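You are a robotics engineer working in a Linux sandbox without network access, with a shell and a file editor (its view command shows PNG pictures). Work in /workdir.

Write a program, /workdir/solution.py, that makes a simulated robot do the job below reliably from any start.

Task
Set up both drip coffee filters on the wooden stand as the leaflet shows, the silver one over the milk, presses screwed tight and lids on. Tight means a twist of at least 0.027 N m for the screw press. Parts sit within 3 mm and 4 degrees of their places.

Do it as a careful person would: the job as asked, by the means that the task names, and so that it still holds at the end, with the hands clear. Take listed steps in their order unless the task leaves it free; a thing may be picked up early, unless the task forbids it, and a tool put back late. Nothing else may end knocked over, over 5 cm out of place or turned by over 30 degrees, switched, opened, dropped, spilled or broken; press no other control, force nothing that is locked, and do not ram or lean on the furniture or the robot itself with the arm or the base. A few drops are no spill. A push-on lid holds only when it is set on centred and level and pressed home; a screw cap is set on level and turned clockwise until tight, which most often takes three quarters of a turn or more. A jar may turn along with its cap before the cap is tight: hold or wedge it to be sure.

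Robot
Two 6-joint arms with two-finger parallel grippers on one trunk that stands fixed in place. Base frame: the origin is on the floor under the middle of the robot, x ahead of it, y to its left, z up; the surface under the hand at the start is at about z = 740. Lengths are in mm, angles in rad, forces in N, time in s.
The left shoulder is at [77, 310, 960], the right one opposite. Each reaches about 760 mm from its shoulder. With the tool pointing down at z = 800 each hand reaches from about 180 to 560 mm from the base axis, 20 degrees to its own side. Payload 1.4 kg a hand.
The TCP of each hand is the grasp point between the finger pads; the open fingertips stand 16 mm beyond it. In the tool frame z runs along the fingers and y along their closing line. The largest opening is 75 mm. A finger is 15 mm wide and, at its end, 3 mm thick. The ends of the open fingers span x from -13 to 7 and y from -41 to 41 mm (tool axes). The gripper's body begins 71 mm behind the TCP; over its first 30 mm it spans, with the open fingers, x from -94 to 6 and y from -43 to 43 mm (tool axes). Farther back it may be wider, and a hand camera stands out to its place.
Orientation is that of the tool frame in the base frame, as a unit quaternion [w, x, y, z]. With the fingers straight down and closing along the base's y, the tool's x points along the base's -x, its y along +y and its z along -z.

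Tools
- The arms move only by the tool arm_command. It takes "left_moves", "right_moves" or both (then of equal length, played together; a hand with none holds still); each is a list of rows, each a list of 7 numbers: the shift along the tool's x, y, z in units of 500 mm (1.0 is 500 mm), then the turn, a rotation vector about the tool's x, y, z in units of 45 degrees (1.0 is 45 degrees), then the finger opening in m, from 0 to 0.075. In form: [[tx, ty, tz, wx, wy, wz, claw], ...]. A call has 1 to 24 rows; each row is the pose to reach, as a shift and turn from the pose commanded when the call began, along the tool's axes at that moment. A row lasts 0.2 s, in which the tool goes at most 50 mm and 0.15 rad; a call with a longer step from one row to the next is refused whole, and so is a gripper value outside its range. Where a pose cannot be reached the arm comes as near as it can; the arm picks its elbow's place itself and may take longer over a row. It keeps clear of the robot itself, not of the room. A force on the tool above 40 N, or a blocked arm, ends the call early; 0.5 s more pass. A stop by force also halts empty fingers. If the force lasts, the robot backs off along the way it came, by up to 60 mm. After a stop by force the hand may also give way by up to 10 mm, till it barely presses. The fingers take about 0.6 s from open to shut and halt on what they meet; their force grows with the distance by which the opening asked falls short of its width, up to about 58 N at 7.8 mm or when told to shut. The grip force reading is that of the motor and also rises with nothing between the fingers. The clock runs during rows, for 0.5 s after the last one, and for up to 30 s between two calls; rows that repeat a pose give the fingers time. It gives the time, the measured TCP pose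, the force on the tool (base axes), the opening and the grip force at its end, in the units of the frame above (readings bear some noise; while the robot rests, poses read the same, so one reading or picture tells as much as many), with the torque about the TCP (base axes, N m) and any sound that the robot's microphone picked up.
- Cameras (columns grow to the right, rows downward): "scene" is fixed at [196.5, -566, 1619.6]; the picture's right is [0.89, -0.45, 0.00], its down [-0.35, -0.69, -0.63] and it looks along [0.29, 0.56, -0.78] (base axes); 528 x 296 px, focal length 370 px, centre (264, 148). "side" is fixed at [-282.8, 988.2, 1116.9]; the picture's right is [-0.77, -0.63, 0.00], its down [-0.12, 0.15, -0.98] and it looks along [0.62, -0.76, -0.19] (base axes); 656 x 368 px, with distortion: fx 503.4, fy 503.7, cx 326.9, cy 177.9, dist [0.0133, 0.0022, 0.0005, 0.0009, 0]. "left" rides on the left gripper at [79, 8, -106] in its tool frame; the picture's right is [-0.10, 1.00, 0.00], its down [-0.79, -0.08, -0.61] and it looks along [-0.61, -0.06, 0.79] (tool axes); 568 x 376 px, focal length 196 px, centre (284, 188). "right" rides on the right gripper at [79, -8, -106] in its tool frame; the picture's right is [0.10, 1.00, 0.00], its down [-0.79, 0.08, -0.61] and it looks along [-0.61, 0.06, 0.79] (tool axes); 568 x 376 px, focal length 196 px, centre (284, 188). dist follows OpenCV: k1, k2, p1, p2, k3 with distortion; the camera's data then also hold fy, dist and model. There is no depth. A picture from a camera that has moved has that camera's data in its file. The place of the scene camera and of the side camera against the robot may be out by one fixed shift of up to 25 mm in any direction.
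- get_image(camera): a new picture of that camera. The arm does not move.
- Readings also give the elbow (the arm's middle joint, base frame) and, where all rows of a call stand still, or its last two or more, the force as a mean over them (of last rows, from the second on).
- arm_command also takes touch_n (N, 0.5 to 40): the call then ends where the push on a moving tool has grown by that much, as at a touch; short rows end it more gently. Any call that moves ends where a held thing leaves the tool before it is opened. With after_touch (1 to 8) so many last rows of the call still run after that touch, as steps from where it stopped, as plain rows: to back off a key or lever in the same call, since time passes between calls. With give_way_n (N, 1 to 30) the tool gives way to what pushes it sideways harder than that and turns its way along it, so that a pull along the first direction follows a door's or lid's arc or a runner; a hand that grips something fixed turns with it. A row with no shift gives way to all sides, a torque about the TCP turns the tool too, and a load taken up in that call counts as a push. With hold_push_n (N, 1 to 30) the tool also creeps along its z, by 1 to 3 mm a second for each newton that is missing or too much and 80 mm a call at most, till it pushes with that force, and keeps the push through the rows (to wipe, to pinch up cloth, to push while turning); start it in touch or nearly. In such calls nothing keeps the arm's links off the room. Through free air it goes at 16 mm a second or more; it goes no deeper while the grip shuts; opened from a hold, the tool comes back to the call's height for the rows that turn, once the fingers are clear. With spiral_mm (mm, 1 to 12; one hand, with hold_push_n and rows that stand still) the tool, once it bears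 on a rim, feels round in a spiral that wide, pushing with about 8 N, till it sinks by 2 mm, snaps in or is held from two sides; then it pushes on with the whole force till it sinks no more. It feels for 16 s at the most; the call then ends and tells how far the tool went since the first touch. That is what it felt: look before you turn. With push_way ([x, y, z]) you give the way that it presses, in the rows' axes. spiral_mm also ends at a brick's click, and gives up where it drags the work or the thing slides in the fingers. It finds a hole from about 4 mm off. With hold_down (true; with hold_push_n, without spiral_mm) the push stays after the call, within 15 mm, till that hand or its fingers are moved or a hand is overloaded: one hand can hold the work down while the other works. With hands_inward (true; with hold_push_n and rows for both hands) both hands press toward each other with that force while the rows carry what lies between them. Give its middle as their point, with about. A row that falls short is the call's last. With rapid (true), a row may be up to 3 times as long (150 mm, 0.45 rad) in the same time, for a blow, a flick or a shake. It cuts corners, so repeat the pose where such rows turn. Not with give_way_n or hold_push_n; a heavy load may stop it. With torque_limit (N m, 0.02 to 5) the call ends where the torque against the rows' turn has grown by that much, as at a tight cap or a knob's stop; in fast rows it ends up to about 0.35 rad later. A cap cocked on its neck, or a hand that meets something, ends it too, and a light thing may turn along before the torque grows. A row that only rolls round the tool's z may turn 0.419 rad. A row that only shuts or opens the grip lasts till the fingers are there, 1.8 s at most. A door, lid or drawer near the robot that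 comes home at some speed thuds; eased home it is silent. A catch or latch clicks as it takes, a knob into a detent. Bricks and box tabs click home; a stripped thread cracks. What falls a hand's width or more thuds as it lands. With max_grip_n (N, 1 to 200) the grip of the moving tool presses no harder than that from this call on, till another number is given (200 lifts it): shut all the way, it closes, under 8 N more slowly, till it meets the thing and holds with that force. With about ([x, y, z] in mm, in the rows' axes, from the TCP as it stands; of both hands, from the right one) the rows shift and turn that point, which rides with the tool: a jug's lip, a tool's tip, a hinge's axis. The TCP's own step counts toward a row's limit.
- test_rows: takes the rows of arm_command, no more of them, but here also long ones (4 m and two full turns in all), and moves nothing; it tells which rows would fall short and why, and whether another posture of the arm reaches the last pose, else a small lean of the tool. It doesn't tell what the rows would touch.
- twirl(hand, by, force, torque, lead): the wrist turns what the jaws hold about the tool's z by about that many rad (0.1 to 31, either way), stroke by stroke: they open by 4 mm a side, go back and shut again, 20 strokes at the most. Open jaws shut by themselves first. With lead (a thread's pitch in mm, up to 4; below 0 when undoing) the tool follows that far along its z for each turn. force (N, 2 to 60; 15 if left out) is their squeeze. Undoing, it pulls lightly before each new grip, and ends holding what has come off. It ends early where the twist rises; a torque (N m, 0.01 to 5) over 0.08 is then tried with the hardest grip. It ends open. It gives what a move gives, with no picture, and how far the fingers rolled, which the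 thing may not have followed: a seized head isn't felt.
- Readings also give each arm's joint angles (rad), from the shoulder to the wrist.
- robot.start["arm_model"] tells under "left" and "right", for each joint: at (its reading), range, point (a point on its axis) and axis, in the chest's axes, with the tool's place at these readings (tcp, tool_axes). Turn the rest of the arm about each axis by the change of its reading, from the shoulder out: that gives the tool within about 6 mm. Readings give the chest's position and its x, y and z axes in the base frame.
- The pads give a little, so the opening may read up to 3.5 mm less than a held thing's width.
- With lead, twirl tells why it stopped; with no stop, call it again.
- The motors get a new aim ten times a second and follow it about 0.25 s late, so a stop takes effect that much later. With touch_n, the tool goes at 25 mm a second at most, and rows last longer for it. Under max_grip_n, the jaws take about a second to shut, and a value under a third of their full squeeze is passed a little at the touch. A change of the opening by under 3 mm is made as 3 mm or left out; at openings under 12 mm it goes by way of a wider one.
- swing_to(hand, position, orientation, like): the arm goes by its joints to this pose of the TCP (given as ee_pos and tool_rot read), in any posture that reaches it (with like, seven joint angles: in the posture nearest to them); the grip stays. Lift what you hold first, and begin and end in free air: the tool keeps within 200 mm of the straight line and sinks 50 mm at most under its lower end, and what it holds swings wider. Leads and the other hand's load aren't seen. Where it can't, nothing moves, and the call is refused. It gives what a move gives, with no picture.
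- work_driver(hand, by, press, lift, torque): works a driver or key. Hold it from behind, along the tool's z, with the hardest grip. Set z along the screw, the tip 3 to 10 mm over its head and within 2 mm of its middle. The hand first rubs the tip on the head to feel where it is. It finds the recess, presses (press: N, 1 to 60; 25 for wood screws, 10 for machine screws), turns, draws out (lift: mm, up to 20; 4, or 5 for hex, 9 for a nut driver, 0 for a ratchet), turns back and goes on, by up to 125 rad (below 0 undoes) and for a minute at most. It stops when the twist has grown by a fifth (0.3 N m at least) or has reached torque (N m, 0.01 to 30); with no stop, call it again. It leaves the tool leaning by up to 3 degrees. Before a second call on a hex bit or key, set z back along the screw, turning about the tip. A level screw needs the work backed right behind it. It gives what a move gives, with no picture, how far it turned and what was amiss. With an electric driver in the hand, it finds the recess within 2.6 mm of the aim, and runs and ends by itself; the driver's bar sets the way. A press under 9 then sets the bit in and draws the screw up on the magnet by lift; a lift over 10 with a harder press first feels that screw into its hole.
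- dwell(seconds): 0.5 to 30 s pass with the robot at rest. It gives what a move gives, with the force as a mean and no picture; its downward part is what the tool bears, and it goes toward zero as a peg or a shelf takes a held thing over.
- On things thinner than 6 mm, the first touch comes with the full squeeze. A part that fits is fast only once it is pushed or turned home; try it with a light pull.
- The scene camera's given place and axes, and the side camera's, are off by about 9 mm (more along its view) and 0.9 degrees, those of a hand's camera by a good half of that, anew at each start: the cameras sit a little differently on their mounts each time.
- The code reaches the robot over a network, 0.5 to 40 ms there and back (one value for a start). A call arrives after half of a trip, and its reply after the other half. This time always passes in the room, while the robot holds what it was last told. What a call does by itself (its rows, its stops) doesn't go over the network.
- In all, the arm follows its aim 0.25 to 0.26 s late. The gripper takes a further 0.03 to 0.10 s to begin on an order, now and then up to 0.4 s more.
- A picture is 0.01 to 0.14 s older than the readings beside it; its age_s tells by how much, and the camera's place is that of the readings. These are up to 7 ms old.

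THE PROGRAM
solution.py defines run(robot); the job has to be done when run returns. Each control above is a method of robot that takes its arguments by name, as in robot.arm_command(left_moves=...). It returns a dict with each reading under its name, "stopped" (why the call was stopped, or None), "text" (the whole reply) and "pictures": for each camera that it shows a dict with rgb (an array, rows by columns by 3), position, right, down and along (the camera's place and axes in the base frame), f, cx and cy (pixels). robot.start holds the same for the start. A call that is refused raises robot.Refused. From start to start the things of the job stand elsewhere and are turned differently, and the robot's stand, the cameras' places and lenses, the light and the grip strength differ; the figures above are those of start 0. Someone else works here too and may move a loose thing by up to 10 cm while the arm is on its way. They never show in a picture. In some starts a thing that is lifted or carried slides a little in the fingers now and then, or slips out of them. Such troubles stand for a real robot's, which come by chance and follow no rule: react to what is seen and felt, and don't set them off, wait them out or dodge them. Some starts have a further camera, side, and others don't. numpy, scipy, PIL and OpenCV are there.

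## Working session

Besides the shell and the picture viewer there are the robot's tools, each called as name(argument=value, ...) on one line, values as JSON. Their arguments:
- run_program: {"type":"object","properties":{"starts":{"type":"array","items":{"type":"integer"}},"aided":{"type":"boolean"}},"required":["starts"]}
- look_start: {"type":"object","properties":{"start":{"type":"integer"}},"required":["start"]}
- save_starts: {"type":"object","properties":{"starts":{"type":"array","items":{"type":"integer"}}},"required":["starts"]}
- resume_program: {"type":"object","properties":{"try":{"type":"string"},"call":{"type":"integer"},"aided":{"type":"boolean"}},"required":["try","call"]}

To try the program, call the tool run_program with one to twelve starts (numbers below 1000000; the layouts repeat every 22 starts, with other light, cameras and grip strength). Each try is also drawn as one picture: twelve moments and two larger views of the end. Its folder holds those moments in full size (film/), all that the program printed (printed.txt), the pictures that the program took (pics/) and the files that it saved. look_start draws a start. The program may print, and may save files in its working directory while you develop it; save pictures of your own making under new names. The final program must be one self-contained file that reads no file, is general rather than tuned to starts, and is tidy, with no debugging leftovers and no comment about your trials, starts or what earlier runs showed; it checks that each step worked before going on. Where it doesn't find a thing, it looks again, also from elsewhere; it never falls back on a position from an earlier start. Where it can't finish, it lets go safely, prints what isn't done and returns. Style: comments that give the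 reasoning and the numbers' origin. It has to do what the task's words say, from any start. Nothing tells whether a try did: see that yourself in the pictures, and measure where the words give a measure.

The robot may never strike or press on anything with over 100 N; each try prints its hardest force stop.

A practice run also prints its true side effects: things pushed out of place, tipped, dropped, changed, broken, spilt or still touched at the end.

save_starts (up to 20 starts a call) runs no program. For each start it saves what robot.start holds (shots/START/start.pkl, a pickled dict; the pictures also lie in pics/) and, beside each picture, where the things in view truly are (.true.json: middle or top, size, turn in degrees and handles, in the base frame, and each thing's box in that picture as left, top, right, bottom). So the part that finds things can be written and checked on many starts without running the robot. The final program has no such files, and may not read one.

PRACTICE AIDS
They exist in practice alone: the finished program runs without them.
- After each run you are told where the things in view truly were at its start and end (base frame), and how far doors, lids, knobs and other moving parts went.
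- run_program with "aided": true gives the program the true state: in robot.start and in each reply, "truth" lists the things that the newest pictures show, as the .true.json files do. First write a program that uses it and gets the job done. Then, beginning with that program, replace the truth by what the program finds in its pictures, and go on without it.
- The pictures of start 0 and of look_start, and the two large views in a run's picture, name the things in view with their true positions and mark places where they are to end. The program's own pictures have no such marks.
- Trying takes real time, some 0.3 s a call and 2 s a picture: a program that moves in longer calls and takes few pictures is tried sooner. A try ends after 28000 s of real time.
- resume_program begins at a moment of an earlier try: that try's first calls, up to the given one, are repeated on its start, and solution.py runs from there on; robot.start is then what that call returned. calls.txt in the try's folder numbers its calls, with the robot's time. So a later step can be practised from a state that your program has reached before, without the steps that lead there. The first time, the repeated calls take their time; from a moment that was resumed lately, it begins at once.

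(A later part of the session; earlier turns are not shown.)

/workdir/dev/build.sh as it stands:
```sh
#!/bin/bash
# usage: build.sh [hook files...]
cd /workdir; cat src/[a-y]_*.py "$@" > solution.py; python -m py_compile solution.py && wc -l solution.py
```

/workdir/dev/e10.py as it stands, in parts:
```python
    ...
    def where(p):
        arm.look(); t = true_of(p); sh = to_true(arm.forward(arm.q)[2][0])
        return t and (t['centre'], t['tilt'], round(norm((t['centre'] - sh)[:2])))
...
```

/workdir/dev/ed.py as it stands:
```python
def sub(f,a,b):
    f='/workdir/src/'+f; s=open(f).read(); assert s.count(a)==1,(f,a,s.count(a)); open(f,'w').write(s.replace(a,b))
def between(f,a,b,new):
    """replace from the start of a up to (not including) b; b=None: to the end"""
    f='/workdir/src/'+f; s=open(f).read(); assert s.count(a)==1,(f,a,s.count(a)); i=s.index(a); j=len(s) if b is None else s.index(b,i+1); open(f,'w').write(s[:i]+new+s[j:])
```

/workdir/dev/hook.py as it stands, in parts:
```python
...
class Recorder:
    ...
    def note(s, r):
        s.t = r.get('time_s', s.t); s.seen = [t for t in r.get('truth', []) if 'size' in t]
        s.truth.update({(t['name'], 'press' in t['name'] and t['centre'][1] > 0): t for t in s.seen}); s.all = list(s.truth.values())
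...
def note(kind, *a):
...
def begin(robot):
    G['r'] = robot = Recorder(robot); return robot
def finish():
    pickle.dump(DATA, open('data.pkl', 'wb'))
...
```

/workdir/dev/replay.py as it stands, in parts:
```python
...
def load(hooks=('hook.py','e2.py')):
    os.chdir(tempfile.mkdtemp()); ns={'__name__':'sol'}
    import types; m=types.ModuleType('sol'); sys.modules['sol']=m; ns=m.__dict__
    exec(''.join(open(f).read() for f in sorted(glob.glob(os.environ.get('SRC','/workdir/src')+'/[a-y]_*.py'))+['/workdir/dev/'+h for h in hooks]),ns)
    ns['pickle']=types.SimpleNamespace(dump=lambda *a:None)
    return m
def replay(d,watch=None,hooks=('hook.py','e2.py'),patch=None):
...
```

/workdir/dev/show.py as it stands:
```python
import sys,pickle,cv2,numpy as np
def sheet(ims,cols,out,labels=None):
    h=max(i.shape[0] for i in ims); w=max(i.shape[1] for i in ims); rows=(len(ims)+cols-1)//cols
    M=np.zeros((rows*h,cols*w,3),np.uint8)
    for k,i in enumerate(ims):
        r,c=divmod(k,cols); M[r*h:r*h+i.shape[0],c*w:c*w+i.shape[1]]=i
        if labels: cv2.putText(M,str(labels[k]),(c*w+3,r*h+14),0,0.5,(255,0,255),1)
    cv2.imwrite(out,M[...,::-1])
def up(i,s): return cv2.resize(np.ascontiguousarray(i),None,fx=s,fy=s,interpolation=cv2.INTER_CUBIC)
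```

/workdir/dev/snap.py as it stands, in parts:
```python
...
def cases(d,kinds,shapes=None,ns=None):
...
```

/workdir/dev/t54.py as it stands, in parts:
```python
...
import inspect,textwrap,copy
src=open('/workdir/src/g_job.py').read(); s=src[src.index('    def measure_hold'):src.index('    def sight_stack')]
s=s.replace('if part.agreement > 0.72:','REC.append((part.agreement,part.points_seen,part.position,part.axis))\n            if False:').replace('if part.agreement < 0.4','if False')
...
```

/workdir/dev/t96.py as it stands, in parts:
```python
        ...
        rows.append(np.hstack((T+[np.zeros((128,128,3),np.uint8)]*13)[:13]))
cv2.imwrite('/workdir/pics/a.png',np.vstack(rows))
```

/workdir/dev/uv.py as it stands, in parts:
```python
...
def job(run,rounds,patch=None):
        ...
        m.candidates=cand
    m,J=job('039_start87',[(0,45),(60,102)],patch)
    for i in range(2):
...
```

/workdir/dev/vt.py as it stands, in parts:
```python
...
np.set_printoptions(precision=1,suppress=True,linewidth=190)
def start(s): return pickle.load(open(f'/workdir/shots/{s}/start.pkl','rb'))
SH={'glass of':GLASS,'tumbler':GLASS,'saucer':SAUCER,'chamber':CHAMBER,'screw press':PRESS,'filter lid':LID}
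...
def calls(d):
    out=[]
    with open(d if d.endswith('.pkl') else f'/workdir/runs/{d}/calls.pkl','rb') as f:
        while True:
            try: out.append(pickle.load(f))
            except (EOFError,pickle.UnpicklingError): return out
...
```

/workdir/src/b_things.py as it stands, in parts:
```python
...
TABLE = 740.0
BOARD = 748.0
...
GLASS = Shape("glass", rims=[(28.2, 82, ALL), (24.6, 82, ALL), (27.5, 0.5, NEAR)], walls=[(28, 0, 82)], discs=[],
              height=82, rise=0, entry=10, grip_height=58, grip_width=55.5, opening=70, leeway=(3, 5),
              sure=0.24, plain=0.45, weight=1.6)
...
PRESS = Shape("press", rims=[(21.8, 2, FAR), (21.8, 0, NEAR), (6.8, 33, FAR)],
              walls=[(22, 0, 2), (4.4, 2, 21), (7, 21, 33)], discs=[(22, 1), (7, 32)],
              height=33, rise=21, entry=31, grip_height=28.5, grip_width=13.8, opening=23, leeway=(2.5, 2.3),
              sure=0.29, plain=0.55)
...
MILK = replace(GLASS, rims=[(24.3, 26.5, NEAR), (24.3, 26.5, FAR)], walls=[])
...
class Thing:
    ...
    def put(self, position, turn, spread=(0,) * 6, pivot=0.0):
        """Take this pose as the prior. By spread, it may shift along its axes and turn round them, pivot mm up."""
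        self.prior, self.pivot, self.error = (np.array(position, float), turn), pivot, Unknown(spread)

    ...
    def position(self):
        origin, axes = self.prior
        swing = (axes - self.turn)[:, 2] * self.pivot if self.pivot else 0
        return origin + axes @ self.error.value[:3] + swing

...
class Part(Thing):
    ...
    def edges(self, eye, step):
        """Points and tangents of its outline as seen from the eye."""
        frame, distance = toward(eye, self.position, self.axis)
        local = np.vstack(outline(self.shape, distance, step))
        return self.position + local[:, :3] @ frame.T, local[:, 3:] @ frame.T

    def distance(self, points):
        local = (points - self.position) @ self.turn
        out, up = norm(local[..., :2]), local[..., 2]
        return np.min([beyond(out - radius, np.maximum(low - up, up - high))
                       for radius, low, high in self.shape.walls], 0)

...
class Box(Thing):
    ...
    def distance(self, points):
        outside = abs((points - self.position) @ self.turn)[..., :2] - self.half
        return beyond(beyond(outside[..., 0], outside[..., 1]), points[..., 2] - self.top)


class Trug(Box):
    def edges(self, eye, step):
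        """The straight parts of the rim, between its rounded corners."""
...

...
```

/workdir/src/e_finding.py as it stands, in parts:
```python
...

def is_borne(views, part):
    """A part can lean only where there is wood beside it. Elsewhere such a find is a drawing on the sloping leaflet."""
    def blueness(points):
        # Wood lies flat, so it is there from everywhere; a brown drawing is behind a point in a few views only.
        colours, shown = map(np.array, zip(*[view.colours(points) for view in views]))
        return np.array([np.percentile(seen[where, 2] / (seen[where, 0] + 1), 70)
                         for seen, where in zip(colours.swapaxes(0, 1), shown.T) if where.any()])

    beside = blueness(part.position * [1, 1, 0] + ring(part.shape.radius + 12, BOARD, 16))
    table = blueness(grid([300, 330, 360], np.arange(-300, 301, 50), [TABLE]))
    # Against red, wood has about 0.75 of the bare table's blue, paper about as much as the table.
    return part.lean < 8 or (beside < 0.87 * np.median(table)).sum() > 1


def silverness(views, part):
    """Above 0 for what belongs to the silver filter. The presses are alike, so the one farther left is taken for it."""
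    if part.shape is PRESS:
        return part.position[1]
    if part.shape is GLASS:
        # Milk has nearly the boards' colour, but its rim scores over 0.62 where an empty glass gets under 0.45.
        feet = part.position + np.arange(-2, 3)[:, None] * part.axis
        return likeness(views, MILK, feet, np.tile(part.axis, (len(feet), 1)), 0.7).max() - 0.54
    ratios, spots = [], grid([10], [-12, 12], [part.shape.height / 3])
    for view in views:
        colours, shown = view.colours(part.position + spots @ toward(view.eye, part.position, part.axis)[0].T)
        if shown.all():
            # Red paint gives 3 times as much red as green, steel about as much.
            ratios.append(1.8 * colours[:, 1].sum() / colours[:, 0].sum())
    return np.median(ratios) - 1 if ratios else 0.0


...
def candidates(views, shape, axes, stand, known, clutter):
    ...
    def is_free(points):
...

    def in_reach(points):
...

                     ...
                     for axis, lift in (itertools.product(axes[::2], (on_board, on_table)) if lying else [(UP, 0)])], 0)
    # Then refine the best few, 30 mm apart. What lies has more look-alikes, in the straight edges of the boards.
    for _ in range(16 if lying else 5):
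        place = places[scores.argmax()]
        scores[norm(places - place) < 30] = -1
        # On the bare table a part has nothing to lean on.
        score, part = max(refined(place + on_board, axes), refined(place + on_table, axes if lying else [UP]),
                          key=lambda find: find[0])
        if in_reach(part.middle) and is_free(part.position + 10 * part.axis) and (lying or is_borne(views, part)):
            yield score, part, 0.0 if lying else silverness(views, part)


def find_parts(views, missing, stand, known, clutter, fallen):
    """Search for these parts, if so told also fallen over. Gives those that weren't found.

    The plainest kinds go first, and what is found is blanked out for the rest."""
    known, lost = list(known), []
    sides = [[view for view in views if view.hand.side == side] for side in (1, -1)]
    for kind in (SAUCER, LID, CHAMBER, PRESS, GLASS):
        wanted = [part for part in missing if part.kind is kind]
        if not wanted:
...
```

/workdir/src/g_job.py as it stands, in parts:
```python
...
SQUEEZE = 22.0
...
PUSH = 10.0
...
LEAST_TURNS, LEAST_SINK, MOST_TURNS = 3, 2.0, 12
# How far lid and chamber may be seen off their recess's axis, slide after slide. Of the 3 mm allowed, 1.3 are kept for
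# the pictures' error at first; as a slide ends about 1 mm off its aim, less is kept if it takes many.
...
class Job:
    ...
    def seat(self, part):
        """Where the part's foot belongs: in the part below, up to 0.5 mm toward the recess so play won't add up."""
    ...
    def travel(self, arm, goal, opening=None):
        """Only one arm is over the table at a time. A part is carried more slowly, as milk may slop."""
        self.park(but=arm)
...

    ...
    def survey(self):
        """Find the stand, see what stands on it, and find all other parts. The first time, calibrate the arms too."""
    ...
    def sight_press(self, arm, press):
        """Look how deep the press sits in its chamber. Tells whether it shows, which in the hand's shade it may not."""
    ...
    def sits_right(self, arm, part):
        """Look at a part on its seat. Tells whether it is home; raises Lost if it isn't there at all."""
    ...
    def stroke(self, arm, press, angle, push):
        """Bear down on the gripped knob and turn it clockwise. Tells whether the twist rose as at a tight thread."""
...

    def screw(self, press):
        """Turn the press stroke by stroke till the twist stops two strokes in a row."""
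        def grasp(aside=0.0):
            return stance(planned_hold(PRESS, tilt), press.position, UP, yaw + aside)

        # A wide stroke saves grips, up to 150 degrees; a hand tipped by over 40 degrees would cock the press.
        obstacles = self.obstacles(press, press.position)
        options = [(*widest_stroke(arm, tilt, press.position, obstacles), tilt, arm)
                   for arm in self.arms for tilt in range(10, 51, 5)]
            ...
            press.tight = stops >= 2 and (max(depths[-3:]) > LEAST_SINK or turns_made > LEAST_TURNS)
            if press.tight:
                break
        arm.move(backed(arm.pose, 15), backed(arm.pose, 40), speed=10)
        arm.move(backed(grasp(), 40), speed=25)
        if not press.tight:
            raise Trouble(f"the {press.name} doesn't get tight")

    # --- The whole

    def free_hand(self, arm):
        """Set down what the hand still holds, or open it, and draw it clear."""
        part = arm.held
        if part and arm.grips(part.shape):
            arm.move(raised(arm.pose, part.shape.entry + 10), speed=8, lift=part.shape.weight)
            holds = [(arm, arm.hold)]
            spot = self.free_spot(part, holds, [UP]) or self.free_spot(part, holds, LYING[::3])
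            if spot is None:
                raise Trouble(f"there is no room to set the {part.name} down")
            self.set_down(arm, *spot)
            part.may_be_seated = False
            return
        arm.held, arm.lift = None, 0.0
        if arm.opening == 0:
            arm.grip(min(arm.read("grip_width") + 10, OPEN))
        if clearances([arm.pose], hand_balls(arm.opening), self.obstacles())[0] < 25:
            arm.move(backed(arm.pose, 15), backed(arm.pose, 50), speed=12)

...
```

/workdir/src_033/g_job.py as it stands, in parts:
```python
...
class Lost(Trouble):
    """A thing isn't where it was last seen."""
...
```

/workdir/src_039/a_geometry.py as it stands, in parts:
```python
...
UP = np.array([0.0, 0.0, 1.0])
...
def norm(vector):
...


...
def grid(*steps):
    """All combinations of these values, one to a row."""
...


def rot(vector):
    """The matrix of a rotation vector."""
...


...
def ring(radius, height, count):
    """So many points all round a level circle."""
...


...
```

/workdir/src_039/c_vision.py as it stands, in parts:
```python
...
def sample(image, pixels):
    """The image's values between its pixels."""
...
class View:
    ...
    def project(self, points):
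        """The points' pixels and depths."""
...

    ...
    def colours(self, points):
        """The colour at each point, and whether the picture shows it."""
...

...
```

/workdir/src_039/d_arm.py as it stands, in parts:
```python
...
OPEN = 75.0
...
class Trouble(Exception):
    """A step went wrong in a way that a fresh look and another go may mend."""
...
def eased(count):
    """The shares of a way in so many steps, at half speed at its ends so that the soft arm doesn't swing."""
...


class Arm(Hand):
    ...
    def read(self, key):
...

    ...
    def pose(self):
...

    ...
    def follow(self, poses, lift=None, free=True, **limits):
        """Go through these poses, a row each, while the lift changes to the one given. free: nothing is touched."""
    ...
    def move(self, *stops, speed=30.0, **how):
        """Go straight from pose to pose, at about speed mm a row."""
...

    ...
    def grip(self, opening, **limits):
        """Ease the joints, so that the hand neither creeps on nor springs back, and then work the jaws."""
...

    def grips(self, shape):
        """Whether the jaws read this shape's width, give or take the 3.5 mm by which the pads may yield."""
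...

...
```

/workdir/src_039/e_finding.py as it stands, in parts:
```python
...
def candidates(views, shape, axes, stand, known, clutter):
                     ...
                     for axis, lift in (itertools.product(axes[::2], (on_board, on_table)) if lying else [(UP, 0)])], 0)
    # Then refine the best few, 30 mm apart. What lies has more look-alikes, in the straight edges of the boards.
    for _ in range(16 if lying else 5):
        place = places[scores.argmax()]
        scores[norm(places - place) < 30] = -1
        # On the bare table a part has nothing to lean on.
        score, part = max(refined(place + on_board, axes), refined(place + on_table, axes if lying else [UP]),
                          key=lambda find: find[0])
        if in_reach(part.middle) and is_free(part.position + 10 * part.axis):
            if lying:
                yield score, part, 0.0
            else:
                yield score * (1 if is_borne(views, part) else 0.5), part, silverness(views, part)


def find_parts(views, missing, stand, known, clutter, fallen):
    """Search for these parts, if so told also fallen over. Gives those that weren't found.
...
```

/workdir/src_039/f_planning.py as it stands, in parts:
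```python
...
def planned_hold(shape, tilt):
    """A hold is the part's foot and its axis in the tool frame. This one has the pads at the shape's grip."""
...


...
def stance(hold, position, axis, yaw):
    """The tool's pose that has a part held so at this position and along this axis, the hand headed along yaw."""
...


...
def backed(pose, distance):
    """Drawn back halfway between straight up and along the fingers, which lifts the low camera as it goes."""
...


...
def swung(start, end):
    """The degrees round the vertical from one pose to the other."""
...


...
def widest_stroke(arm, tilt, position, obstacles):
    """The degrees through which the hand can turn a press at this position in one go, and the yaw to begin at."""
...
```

```bash
cd /workdir
cat > dev/t101.py <<'E'
from uv import *
np.set_printoptions(precision=2,suppress=True,linewidth=200)
m,J=job('039_start87',[(0,45)]); J.survey(); p=J.parts[1]; V=[v for v in J.views if v.hand.side<0]
pts=p.position*[1,1,0]+m.ring(40,m.BOARD,16); T=[]
c,s=map(np.array,zip(*[v.colours(pts) for v in V])); print(np.where(s,c[...,2]/(c[...,0]+1),0).round(2).tolist()); print(p.position,p.axis,J.stand.position)
for v in V:
    im=cv2.resize(v.image.astype(np.uint8)[...,::-1],None,fx=3,fy=3,interpolation=cv2.INTER_CUBIC)
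    for q in v.project(p.edges(v.eye,3)[0])[0]: cv2.circle(im,tuple((q*3).astype(int).tolist()),1,(0,255,0),-1)
    for q in v.project(pts)[0]: cv2.circle(im,tuple((q*3).astype(int).tolist()),3,(255,0,0),-1)
    x,y=(v.project(p.middle)[0]*3).astype(int)
    if 0<x<1704 and 0<y<1128: T.append(cv2.getRectSubPix(im,(420,420),(float(x),float(y))))
T+=[T[0]*0]*(-len(T)%4); cv2.imwrite('/workdir/pics/a.png',np.vstack([np.hstack(T[i:i+4]) for i in range(0,len(T),4)]))
E
cd dev; python3 t101.py
```

```text
[[0.0, 0.0, 0.0, 0.0, 0.8700000047683716, 0.8999999761581421, 0.8600000143051147, 0.6100000143051147, 0.6200000047683716, 0.0, 0.0, 0.0, 0.0, 0.0, 0.0, 0.0], [0.9200000166893005, 0.9200000166893005, 0.9200000166893005, 0.9100000262260437, 0.8700000047683716, 0.8999999761581421, 0.8700000047683716, 0.6000000238418579, 0.5799999833106995, 0.9100000262260437, 0.8999999761581421, 0.8700000047683716, 0.8799999952316284, 0.8799999952316284, 0.8799999952316284, 0.9200000166893005], [0.9300000071525574, 0.9200000166893005, 0.9200000166893005, 0.9100000262260437, 0.8799999952316284, 0.9100000262260437, 0.7799999713897705, 0.6100000143051147, 0.699999988079071, 0.9100000262260437, 0.9100000262260437, 0.8799999952316284, 0.8799999952316284, 0.8899999856948853, 0.8799999952316284, 0.8799999952316284], [0.0, 0.0, 0.0, 0.0, 0.0, 0.0, 0.0, 0.6100000143051147, 0.0, 0.0, 0.0, 0.0, 0.0, 0.0, 0.0, 0.0], [0.9300000071525574, 0.9300000071525574, 0.9200000166893005, 0.9100000262260437, 0.8899999856948853, 0.9100000262260437, 0.8700000047683716, 0.5799999833106995, 0.5600000023841858, 0.9100000262260437, 0.9100000262260437, 0.8799999952316284, 0.8700000047683716, 0.8899999856948853, 0.8799999952316284, 0.9300000071525574], [0.9300000071525574, 0.9300000071525574, 0.9300000071525574, 0.9100000262260437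, 0.8799999952316284, 0.9100000262260437, 0.8899999856948853, 0.6100000143051147, 0.5600000023841858, 0.9100000262260437, 0.8999999761581421, 0.8999999761581421, 0.8799999952316284, 0.8899999856948853, 0.8799999952316284, 0.9200000166893005], [0.9300000071525574, 0.9200000166893005, 0.9200000166893005, 0.9100000262260437, 0.8799999952316284, 0.9100000262260437, 0.9200000166893005, 0.6399999856948853, 0.5400000214576721, 0.9100000262260437, 0.9100000262260437, 0.8799999952316284, 0.8700000047683716, 0.9200000166893005, 0.9200000166893005, 0.9300000071525574], [0.9300000071525574, 0.9200000166893005, 0.9300000071525574, 0.9100000262260437, 0.8799999952316284, 0.9100000262260437, 0.8799999952316284, 0.5699999928474426, 0.5699999928474426, 0.9100000262260437, 0.9100000262260437, 0.8799999952316284, 0.8799999952316284, 0.8700000047683716, 0.9200000166893005, 0.9300000071525574], [0.0, 0.0, 0.9200000166893005, 0.9100000262260437, 0.8799999952316284, 0.9100000262260437, 0.8899999856948853, 0.6200000047683716, 0.5699999928474426, 0.9100000262260437, 0.0, 0.0, 0.0, 0.0, 0.0, 0.0], [0.9399999976158142, 0.9300000071525574, 0.9200000166893005, 0.9200000166893005, 0.8600000143051147, 0.8999999761581421, 0.8899999856948853, 0.5600000023841858, 0.5299999713897705, 0.9100000262260437, 0.9100000262260437, 0.8700000047683716, 0.8799999952316284, 0.9200000166893005, 0.9200000166893005, 0.9300000071525574], [0.9300000071525574, 0.9300000071525574, 0.9300000071525574, 0.9100000262260437, 0.0, 0.0, 0.0, 0.6600000262260437, 0.5899999737739563, 0.9100000262260437, 0.9100000262260437, 0.8899999856948853, 0.8799999952316284, 0.8899999856948853, 0.8899999856948853, 0.9200000166893005]]
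[679.5  32.7 751.1] [ 0.4 -0.   0.9] [504.8  15.4 740. ]
```

View /workdir/pics/a.png

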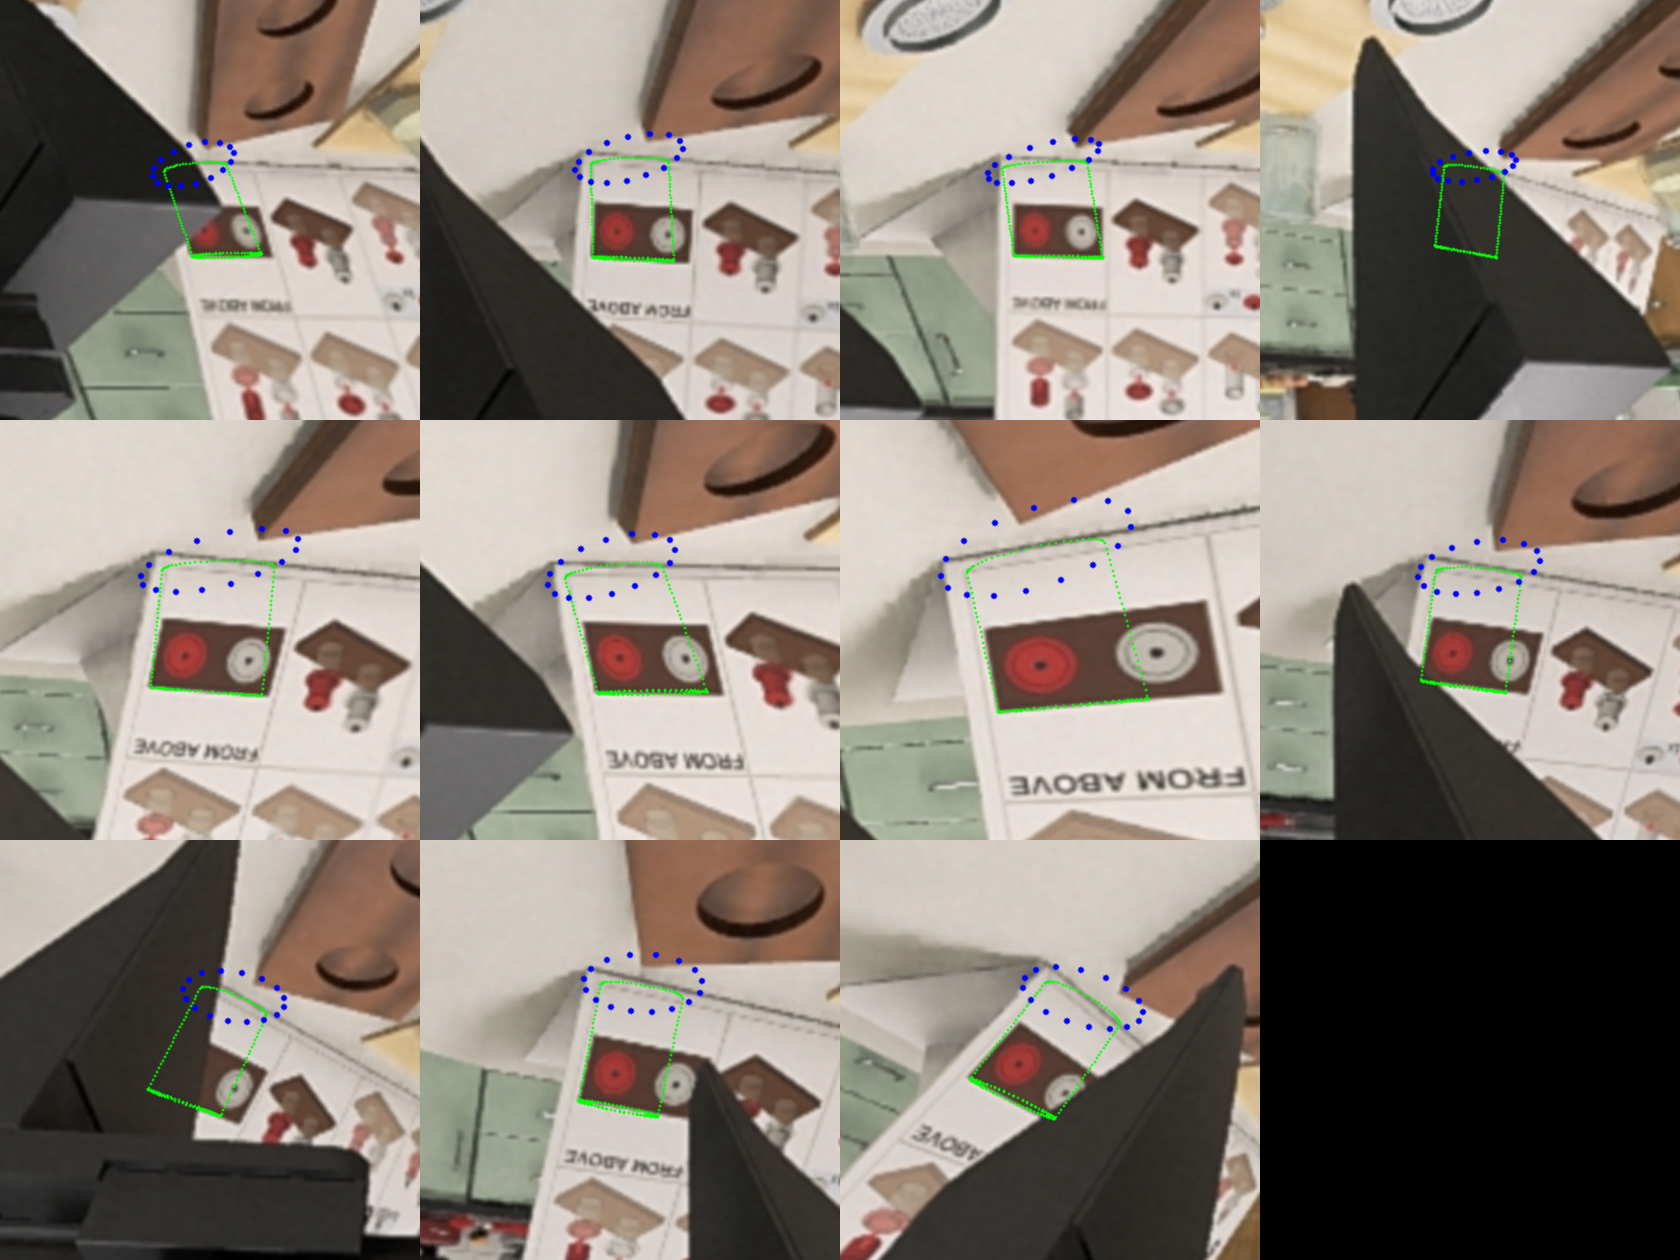

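```bash
cd /workdir; python3 - <<'E'
import sys; sys.path.insert(0,'dev')
from ed import *
between('e_finding.py','def is_borne','def silverness','''def is_borne(views, part, stand):
    """A part can lean only on the stand or on a board. Elsewhere such a find is a drawing on the sloping leaflet."""
    def blueness(points):
        colours, shown = map(np.array, zip(*[view.colours(points) for view in views]))
        return np.array([np.median(seen[where, 2] / (seen[where, 0] + 1))
                         for seen, where in zip(colours.swapaxes(0, 1), shown.T) if where.any()])

    if part.lean < 8 or stand.distance(part.position) < part.shape.radius:
        return True
    # From a low camera the stand hides up to 35 mm of the ground behind it.
    beside = part.position * [1, 1, 0] + ring(part.shape.radius + 12, BOARD, 16)
    table = blueness(grid([300, 330, 360], np.arange(-300, 301, 50), [TABLE]))
    # Against red, a board has under 0.8 of the bare table's blue, paper over 0.9. One point may be a drawing's.
    return (blueness(beside[stand.distance(beside) > 35]) < 0.86 * np.median(table)).sum() > 1


''')
between('e_finding.py','''        if in_reach(part.middle) and is_free''','def find_parts','''        if in_reach(part.middle) and is_free(part.position + 10 * part.axis):
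            if lying:
                yield score, part, 0.0
            elif is_borne(views, part, stand):
                yield score, part, silverness(views, part)


''')
E
cd /tmp/w; python3 /workdir/dev/uv.py; python3 - <<'E'
import sys; sys.path.insert(0,'/workdir/dev')
import replay,numpy as np
m=replay.load(hooks=())
print(m.sample(np.zeros((10,10,3),np.float32),np.zeros((0,2))).shape)
E
grep -h -B3 -A12 -m1 "stroke.* True" /workdir/runs/037_start24/log.txt /workdir/runs/036_start73/log.txt /workdir/runs/037_start32/log.txt | cut -c1-170; grep -h "stroke" /workdir/runs/037_start24/log.txt | tail -4
```

```text
left [(0.49, [567.0, 185.0, 789.0], 0, 0.22), (0.16, [742.0, 233.0, 792.0], 8, -0.35)]
right [(0.36, [703.0, -187.0, 785.0], 15, -0.54), (0.13, [516.0, -39.0, 802.0], 16, -0.43), (0.1, [412.0, -68.0, 803.0], 17, -0.16)]
[("silver filter's glass", [567.0, 184.0, 748.0], 0), ("red filter's glass", [694.0, -188.0, 746.0], 13)]
left [(0.49, [562.0, 184.0, 789.0], 0, 0.23), (0.18, [767.0, 249.0, 791.0], 17, -0.54)]
left [(0.28, [756.0, 42.0, 780.0], 90, 0.0), (0.23, [693.0, 157.0, 774.0], 88, 0.0), (0.21, [596.0, 244.0, 768.0], 89, 0.0)]
right [(0.42, [702.0, -187.0, 787.0], 13, -0.46), (0.31, [714.0, -184.0, 786.0], 21, -0.54), (0.12, [412.0, -67.0, 802.0], 17, -0.19)]
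right [(0.24, [691.0, 50.0, 768.0], 89, 0.0), (0.22, [721.0, 8.0, 767.0], 91, 0.0), (0.21, [585.0, 8.0, 776.0], 90, 0.0)]
[("silver filter's glass", [562.0, 184.0, 748.0], 0), ("red filter's glass", [693.0, -187.0, 747.0], 13)]
(0, 3)
```

```bash
cd /workdir; for r in 031_start60 031_start63 028_start52; do grep -h -B3 -A7 -m1 "stroke.* True" runs/$r/log.txt | cut -c1-150; echo; done; python3 - <<'E'
import glob,re,collections
for f in sorted(glob.glob('/workdir/runs/0[23]*/log.txt')):
    if f<'/workdir/runs/028': continue
    s=''
    for l in open(f):
        if ' stroke ' in l: s+='T' if ' True ' in l else '.'
        elif ' screw ' in l: s+=' '
    if s: print(f[14:25],s)
E
```

```text
1036 1845s stroke False Tz 0.04 F [-0.9 -1.5  8.4] w 13.7
1041 1852s press a0.78/0.84 sunk 4.5 true 4 rel 169.0 ch 7.0 [514.0, -27.0, 861.0] 0
1041 1852s knob miss [-1.1  0.  -0.4]
1045 1861s stroke True Tz -0.01 F [1.6 0.1 2.8] w 13.7
1050 1868s press a0.84/0.81 sunk 4.5 true 4 rel 86.0 ch 15.0 [513.0, -27.0, 861.0] 1
1050 1868s knob miss [-2.1  3.9 -1.3]
1054 1873s stroke True Tz 0.04 F [-1.6 -0.6 -0.5] w 13.7
1059 1881s plan silver filter's press [(0.3, 'left', 30), (0.1, 'left', 30), (0.1, 'left', 30)]
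1059 1881s route 3 8
1060 1886s route -44 1
1062 1890s sight a0.80 [0.5 2.2 0.5] t0/0 trim [ 0.6 -0.5  1.7 -0.3  1.  -0.3]

413 661s stroke False Tz 0.01 F [-0.7 -0.4  8.7] w 13.7
418 669s press a0.66/0.67 sunk 2.8 true 4 rel 79.0 ch 104.0 [463.0, -1.0, 861.0] 0
418 669s knob miss [-0.3  0.6  0.6]
422 678s stroke True Tz 0.02 F [1.2 1.3 4.1] w 13.4
427 685s press a0.77/0.68 sunk 3.2 true 4 rel 339.0 ch 108.0 [462.0, 0.0, 861.0] 0
427 685s knob miss [-2.3  3.2 -2.4]
431 689s stroke True Tz 0.01 F [-2.6 -1.3 -1. ] w 13.7
436 698s plan silver filter's press [(5.0, 2.2, 'left', 50), (3.7, 4.2, 'left', 55), (inf, 0.2, 'left', 30)]
436 698s route 1 8
437 702s route -43 1
439 707s sight a0.79 [-0.3  4.7  0.7] t0/0 trim [ 1.5  1.6  1.6 -0.9 -0.2  0.9]

028_start50  ..................TT ................TT
028_start51  ..................TT ..............TT
028_start52  ................TT ...............TT
028_start53  ........................TT ..............TT
028_start54  .....................TT ..............TT
028_start55  ...........................TT ..............TT
028_start56  ......................TT .................TT
028_start57  ...................TT ..................TT
028_start58  ......................TT ..................TT
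031_start61  .....................TT
031_start62  ..............TT ..............TT
031_start63  ...................TT ..............TT
031_start66  ......................TT ..............TT
031_start68  .......................................TT ................TT
031_start69  ...................TT ..............TT
033_start1/  ..............TT ..............TT
033_start4/  .......................TT ...................TT
033_start7/  ..................TT ..............TT
033_start9/  ........................TT ..............TT
```

```bash
cd /workdir/dev; cat > t102.py <<'E'
from snap import *
import vt
N=[];S=[]
for run in ('028_start52','028_start55','028_start57','031_start62','031_start63','031_start66','031_start69','033_start4','033_start7'):
    C=vt.calls(run)
    for name,n,J,arm,part in cases(run,('sight_press',)):
        if n+9>=len(C) or 'max_grip_n' not in C[n+2][1]: continue
        o=[]; stop=False; k=n+1
        while k<n+11:
            arm.reading=C[k][2]; p=arm.pose; o.append((p[0]+p[1]@m.PAD)[2]); stop|=bool(C[k][2]['stopped'])
            if k>n+2 and C[k][1].get(arm.name+'_moves',[[0]])[-1][-1]>0: break
            k+=1
        o=np.array(o[1:])-o[0]
        if stop: print(run[4:],o,arm.read('grip_width'))
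        else: N.append([o[1],o.min(),o[-2],arm.read('grip_width')])
print(len(N)); print(np.percentile(N,[0,2,10,50,90,100],axis=0).T)
E
python3 t102.py
```

```text
start52 [ 0.  -2.2 -1.1 -1.  -0.8 -3.9] 23.4
start52 [ 0.1 -3.2  3.5 -0.7  0.  -0.9] 23.7
start52 [ 1.2 -1.   0.3 -0.1  0.4 -0.5] 23.3
start52 [-0.9 -1.3 -0.7 -0.  -0.1 -0.1] 23.3
start55 [-0.8 -3.4  7.   5.5  5.   4. ] 22.6
start55 [-0.9 -4.   1.8 -2.1 -1.2 -2.9] 23.5
start55 [-0.  -2.2 -0.3 -0.4 -0.4 -0.4] 23.4
start55 [ 0.  -2.   0.5  0.1  0.2  0.2] 23.4
start57 [ 0.  -3.9 -0.4 -0.7 -1.1 -2.7] 23.5
start57 [-0.7 -4.4 -0.2 -0.7 -0.2 -0.7] 22.4
start57 [-2.4 -5.8 -1.1 -4.7 -3.2 -4.2] 23.5
start57 [ 0.9 -3.1  0.6  2.9  1.7  1.6] 23.5
start62 [ 0.9 -1.6 -0.  -0.2 -0.2 -0.6] 23.5
start62 [ 0.4 -3.  -0.3 -0.2  0.2 -0.8] 23.5
start62 [ 0.5 -1.7  0.5  1.   1.   1. ] 23.5
start62 [ 0.5 -2.   0.2  0.8  0.6  0.6] 23.5
start63 [ 0.  -2.6 -2.  -0.6 -1.9 -1.5] 23.5
start63 [-2.1 -5.6  3.8 -4.3 -4.  -6.6] 22.7
start63 [-0.  -1.7  0.1 -0.1  0.5  0.5] 23.3
start63 [-3.1 -5.  -2.7 -2.9 -3.  -3. ] 23.7
start66 [-0.8 -3.6 -1.9  0.1 -0.7 -5.3] 23.2
start66 [-2.1 -6.5 -4.2 -2.5 -2.4 -2.4] 22.6
start66 [-0.  -2.8 -2.1 -1.  -1.9 -1.9] 22.6
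start66 [-0.9 -2.7 -1.  -1.  -1.4 -1.4] 23.6
start69 [ 3.  -0.5  1.7  1.9  0.8  0.8] 23.5
start69 [ 0.2 -2.6  5.8 -0.9 -0.8 -0.9] 23.8
start69 [ 0.  -0.5  0.6  0.8  2.2  2.2] 23.2
start69 [ 0.2 -0.5  0.5  0.5  0.5  1. ] 23.2
start4 [ 1.3 -4.3 -0.4  0.6 -0.6 -3.7] 23.5
start4 [ 0.6 -4.5  4.9 -1.  -1.1 -1.1] 23.6
start4 [-0.5 -2.5 -1.7 -0.9 -0.9 -1. ] 23.6
start4 [ 0.6 -3.4 -1.6 -0.5 -1.1 -1.5] 23.6
start7 [ 1.1 -1.8  2.3  0.4  1.3  1.6] 23.2
start7 [ 0.2 -2.1  2.9 -0.1  2.6 -0. ] 23.2
start7 [ 1.3 -1.9  0.5  0.8  0.8  0.8] 23.5
start7 [-0.7 -2.9 -2.2 -0.9 -0.9 -0.9] 23.5
313
[[-7.8 -6.8 -4.9 -2.6 -1.   0.9]
 [-9.2 -7.7 -5.6 -3.3 -1.7  0.3]
 [-5.3 -4.  -1.8 -0.2  2.1  7. ]
 [22.4 22.6 23.2 23.5 23.7 23.8]]
```

```bash
cd /workdir; python3 - <<'E'
import sys; sys.path.insert(0,'dev')
from ed import *
sub('g_job.py','''# How far lid and chamber may be seen''','''# The pads may slide down the knob. From 7 mm too deep, jaws at their usual opening wedge in the chamber's mouth and
# take it along, so they let go by 2 mm a side only, and from 4 mm too deep are drawn out before they open further.
SLACK, TOO_DEEP = 18.0, 4.0
# How far lid and chamber may be seen''')
between('g_job.py','''    def screw(self, press):''','''    # --- The whole''','''    def plan_strokes(self, press):
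        """The arm, the tilt, the middle yaw and the angle of the strokes.

        A wide stroke saves grips, up to 150 degrees; a hand tipped by over 40 degrees would cock the press."""
        obstacles = self.obstacles(press, press.position)
        options = [(*widest_stroke(arm, tilt, press.position, obstacles), tilt, arm)
                   for arm in self.arms for tilt in range(10, 51, 5)]
        angle, yaw, tilt, arm = max(options, key=lambda option: min(option[0], 150) / (1 + (option[2] / 42) ** 4))
        note("screw", angle, yaw, tilt, arm.name)
        if angle < 25:
            raise Trouble(f"there is no room to turn the {press.name}")
        return arm, tilt, yaw - angle / 2, min(angle, 150)

    def screw(self, press):
        """Turn the press stroke by stroke till the twist stops two strokes in a row."""
        def grasp(aside=0.0):
            return stance(planned_hold(PRESS, tilt), press.position, UP, yaw + aside)

        arm, tilt, yaw, angle = self.plan_strokes(press)
        self.travel(arm, backed(grasp(), 40), PRESS.opening)
        seen, at_knob = self.sight_press(arm, press), False
        stops, misses, turns_made, depths = 0, 0, 0.0, []
        for _ in range(int(MOST_TURNS * 360 / angle)):
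            arm.opening = PRESS.opening
            if not at_knob:
                arm.move(backed(grasp(), 15), speed=10)
                if not (self.sight_press(arm, press) or seen or depths):
                    raise Lost(f"the {press.name} isn't to be seen in its chamber")
                arm.move(grasp(), speed=6)
            back = angle / 2 - swung(grasp(), arm.pose)
            arm.follow([grasp(angle / 2 - back * (1 - share)) for share in eased(int(back / 7) + 3)])
            self.sight_press(arm, press)
            depths.append(self.seat(press)[2] - press.position[2])
            note("knob miss", (arm.pose[0] - grasp(angle / 2)[0]) @ rot(UP * np.radians(yaw + angle / 2)))
            arm.grip(0, max_grip_n=SQUEEZE)
            if arm.grips(PRESS):
                # Two turns past the usual six, it is the stack that turns, so bear down harder.
                stops = stops + 1 if self.stroke(arm, press, angle, PUSH if turns_made < 8 else 1.4 * PUSH) else 0
                turns_made += 0 if stops else angle / 360
            else:
                stops, misses = 0, misses + 1
            arm.grip(SLACK)
            note("slack", arm.read("grip_width"), round(arm.pose[0][2] - grasp()[0][2], 1))
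            if misses > 2:
                raise Trouble(f"the {press.name} isn't between the pads")
            # After a stop the hand's place is unsure too. Once it is out, a look shows that the chamber has stayed.
            at_knob = not stops and grasp()[0][2] - arm.pose[0][2] < TOO_DEEP
            if not at_knob:
                arm.move(backed(arm.pose, 15), backed(arm.pose, 40), speed=10)
                arm.move(backed(grasp(), 40), speed=25)
                self.sight_press(arm, press)
            press.tight = stops >= 2 and (max(depths[-3:]) > LEAST_SINK or turns_made > LEAST_TURNS)
            if press.tight:
                return
        raise Trouble(f"the {press.name} doesn't get tight")

''')
sub('g_job.py','arm.read("grip_width") + 10, OPEN','arm.read("grip_width") + 6, OPEN')
E
cat dev/final.sh; cat dev/e8.py | head -40; grep -n "def lowest\|np.gradient" src/*.py
```

```text
#!/bin/bash
# the final file: src without the note lines
cd /workdir; cat src/[a-y]_*.py | grep -v '^ *note(' > solution.py; python -m py_compile solution.py && wc -l solution.py; awk 'length>120{print FNR": "length": "$0}' solution.py; grep -n "note(" solution.py
# practice only: build the stacks without presses, then push them off centre and centre them again
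def run(robot):
    robot = begin(robot); rng = np.random.default_rng(int(abs(robot.start['left_ee_pos'][0] * 1000)))
    J = Job(robot); todo = Job.to_do
    J.to_do = lambda: [p for p in todo(J) if p.kind is not PRESS]
    try:
        J.work()
        for k in range(4):
            lid = J.parts[8 + k % 2]
            if lid.seated:
                note('PUSH'); a = rng.uniform(0, 7)
                J.slide(lid, J.stand.recess(lid.side) * [1, 1, 0] - lid.position * [1, 1, 0] + 4.5 * np.array([np.cos(a), np.sin(a), 0])); J.centre(lid)
        J.retire(); print('todo', [p.name for p in J.to_do()])
    except Exception as e:
        note('FAIL', traceback.format_exc()); print(repr(e))
    finish()
```

```bash
cd /workdir; python3 - <<'E'
import pickle
P=[list(pickle.load(open(f'shots/{s}/start.pkl','rb'))['left_ee_pos']) for s in (3,9)]
open('dev/e11.py','w').write('''# practice only: at some starts swap the glasses after the first survey, and stop once both are seated
_run=run
def run(robot):
    swap=any(norm(np.array(robot.start['left_ee_pos'])-p)<1 for p in %r)
    robot=begin(robot); t0=time.process_time()
    if swap:
        todo,survey=Job.to_do,Job.survey
        Job.to_do=lambda J:[p for p in todo(J) if p.kind is GLASS]
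        def swapped(J):
            first=J.stand is None; survey(J)
            if first:
                a,b=J.parts[:2]; pa,pb=(a.position,a.turn),(b.position,b.turn); a.put(*pb); b.put(*pa); print('swapped')
        Job.survey=swapped
    try: _run(robot)
    except Exception as e:
        note('FAIL',traceback.format_exc()); print(repr(e))
    note('END cpu',round(time.process_time()-t0)); finish()
'''%P)
print(P)
E
dev/build.sh dev/hook.py dev/e11.py
```

```text
[[252.2, 477.1, 1010.2], [270.6, 448.7, 1000.0]]
2205 solution.py
```

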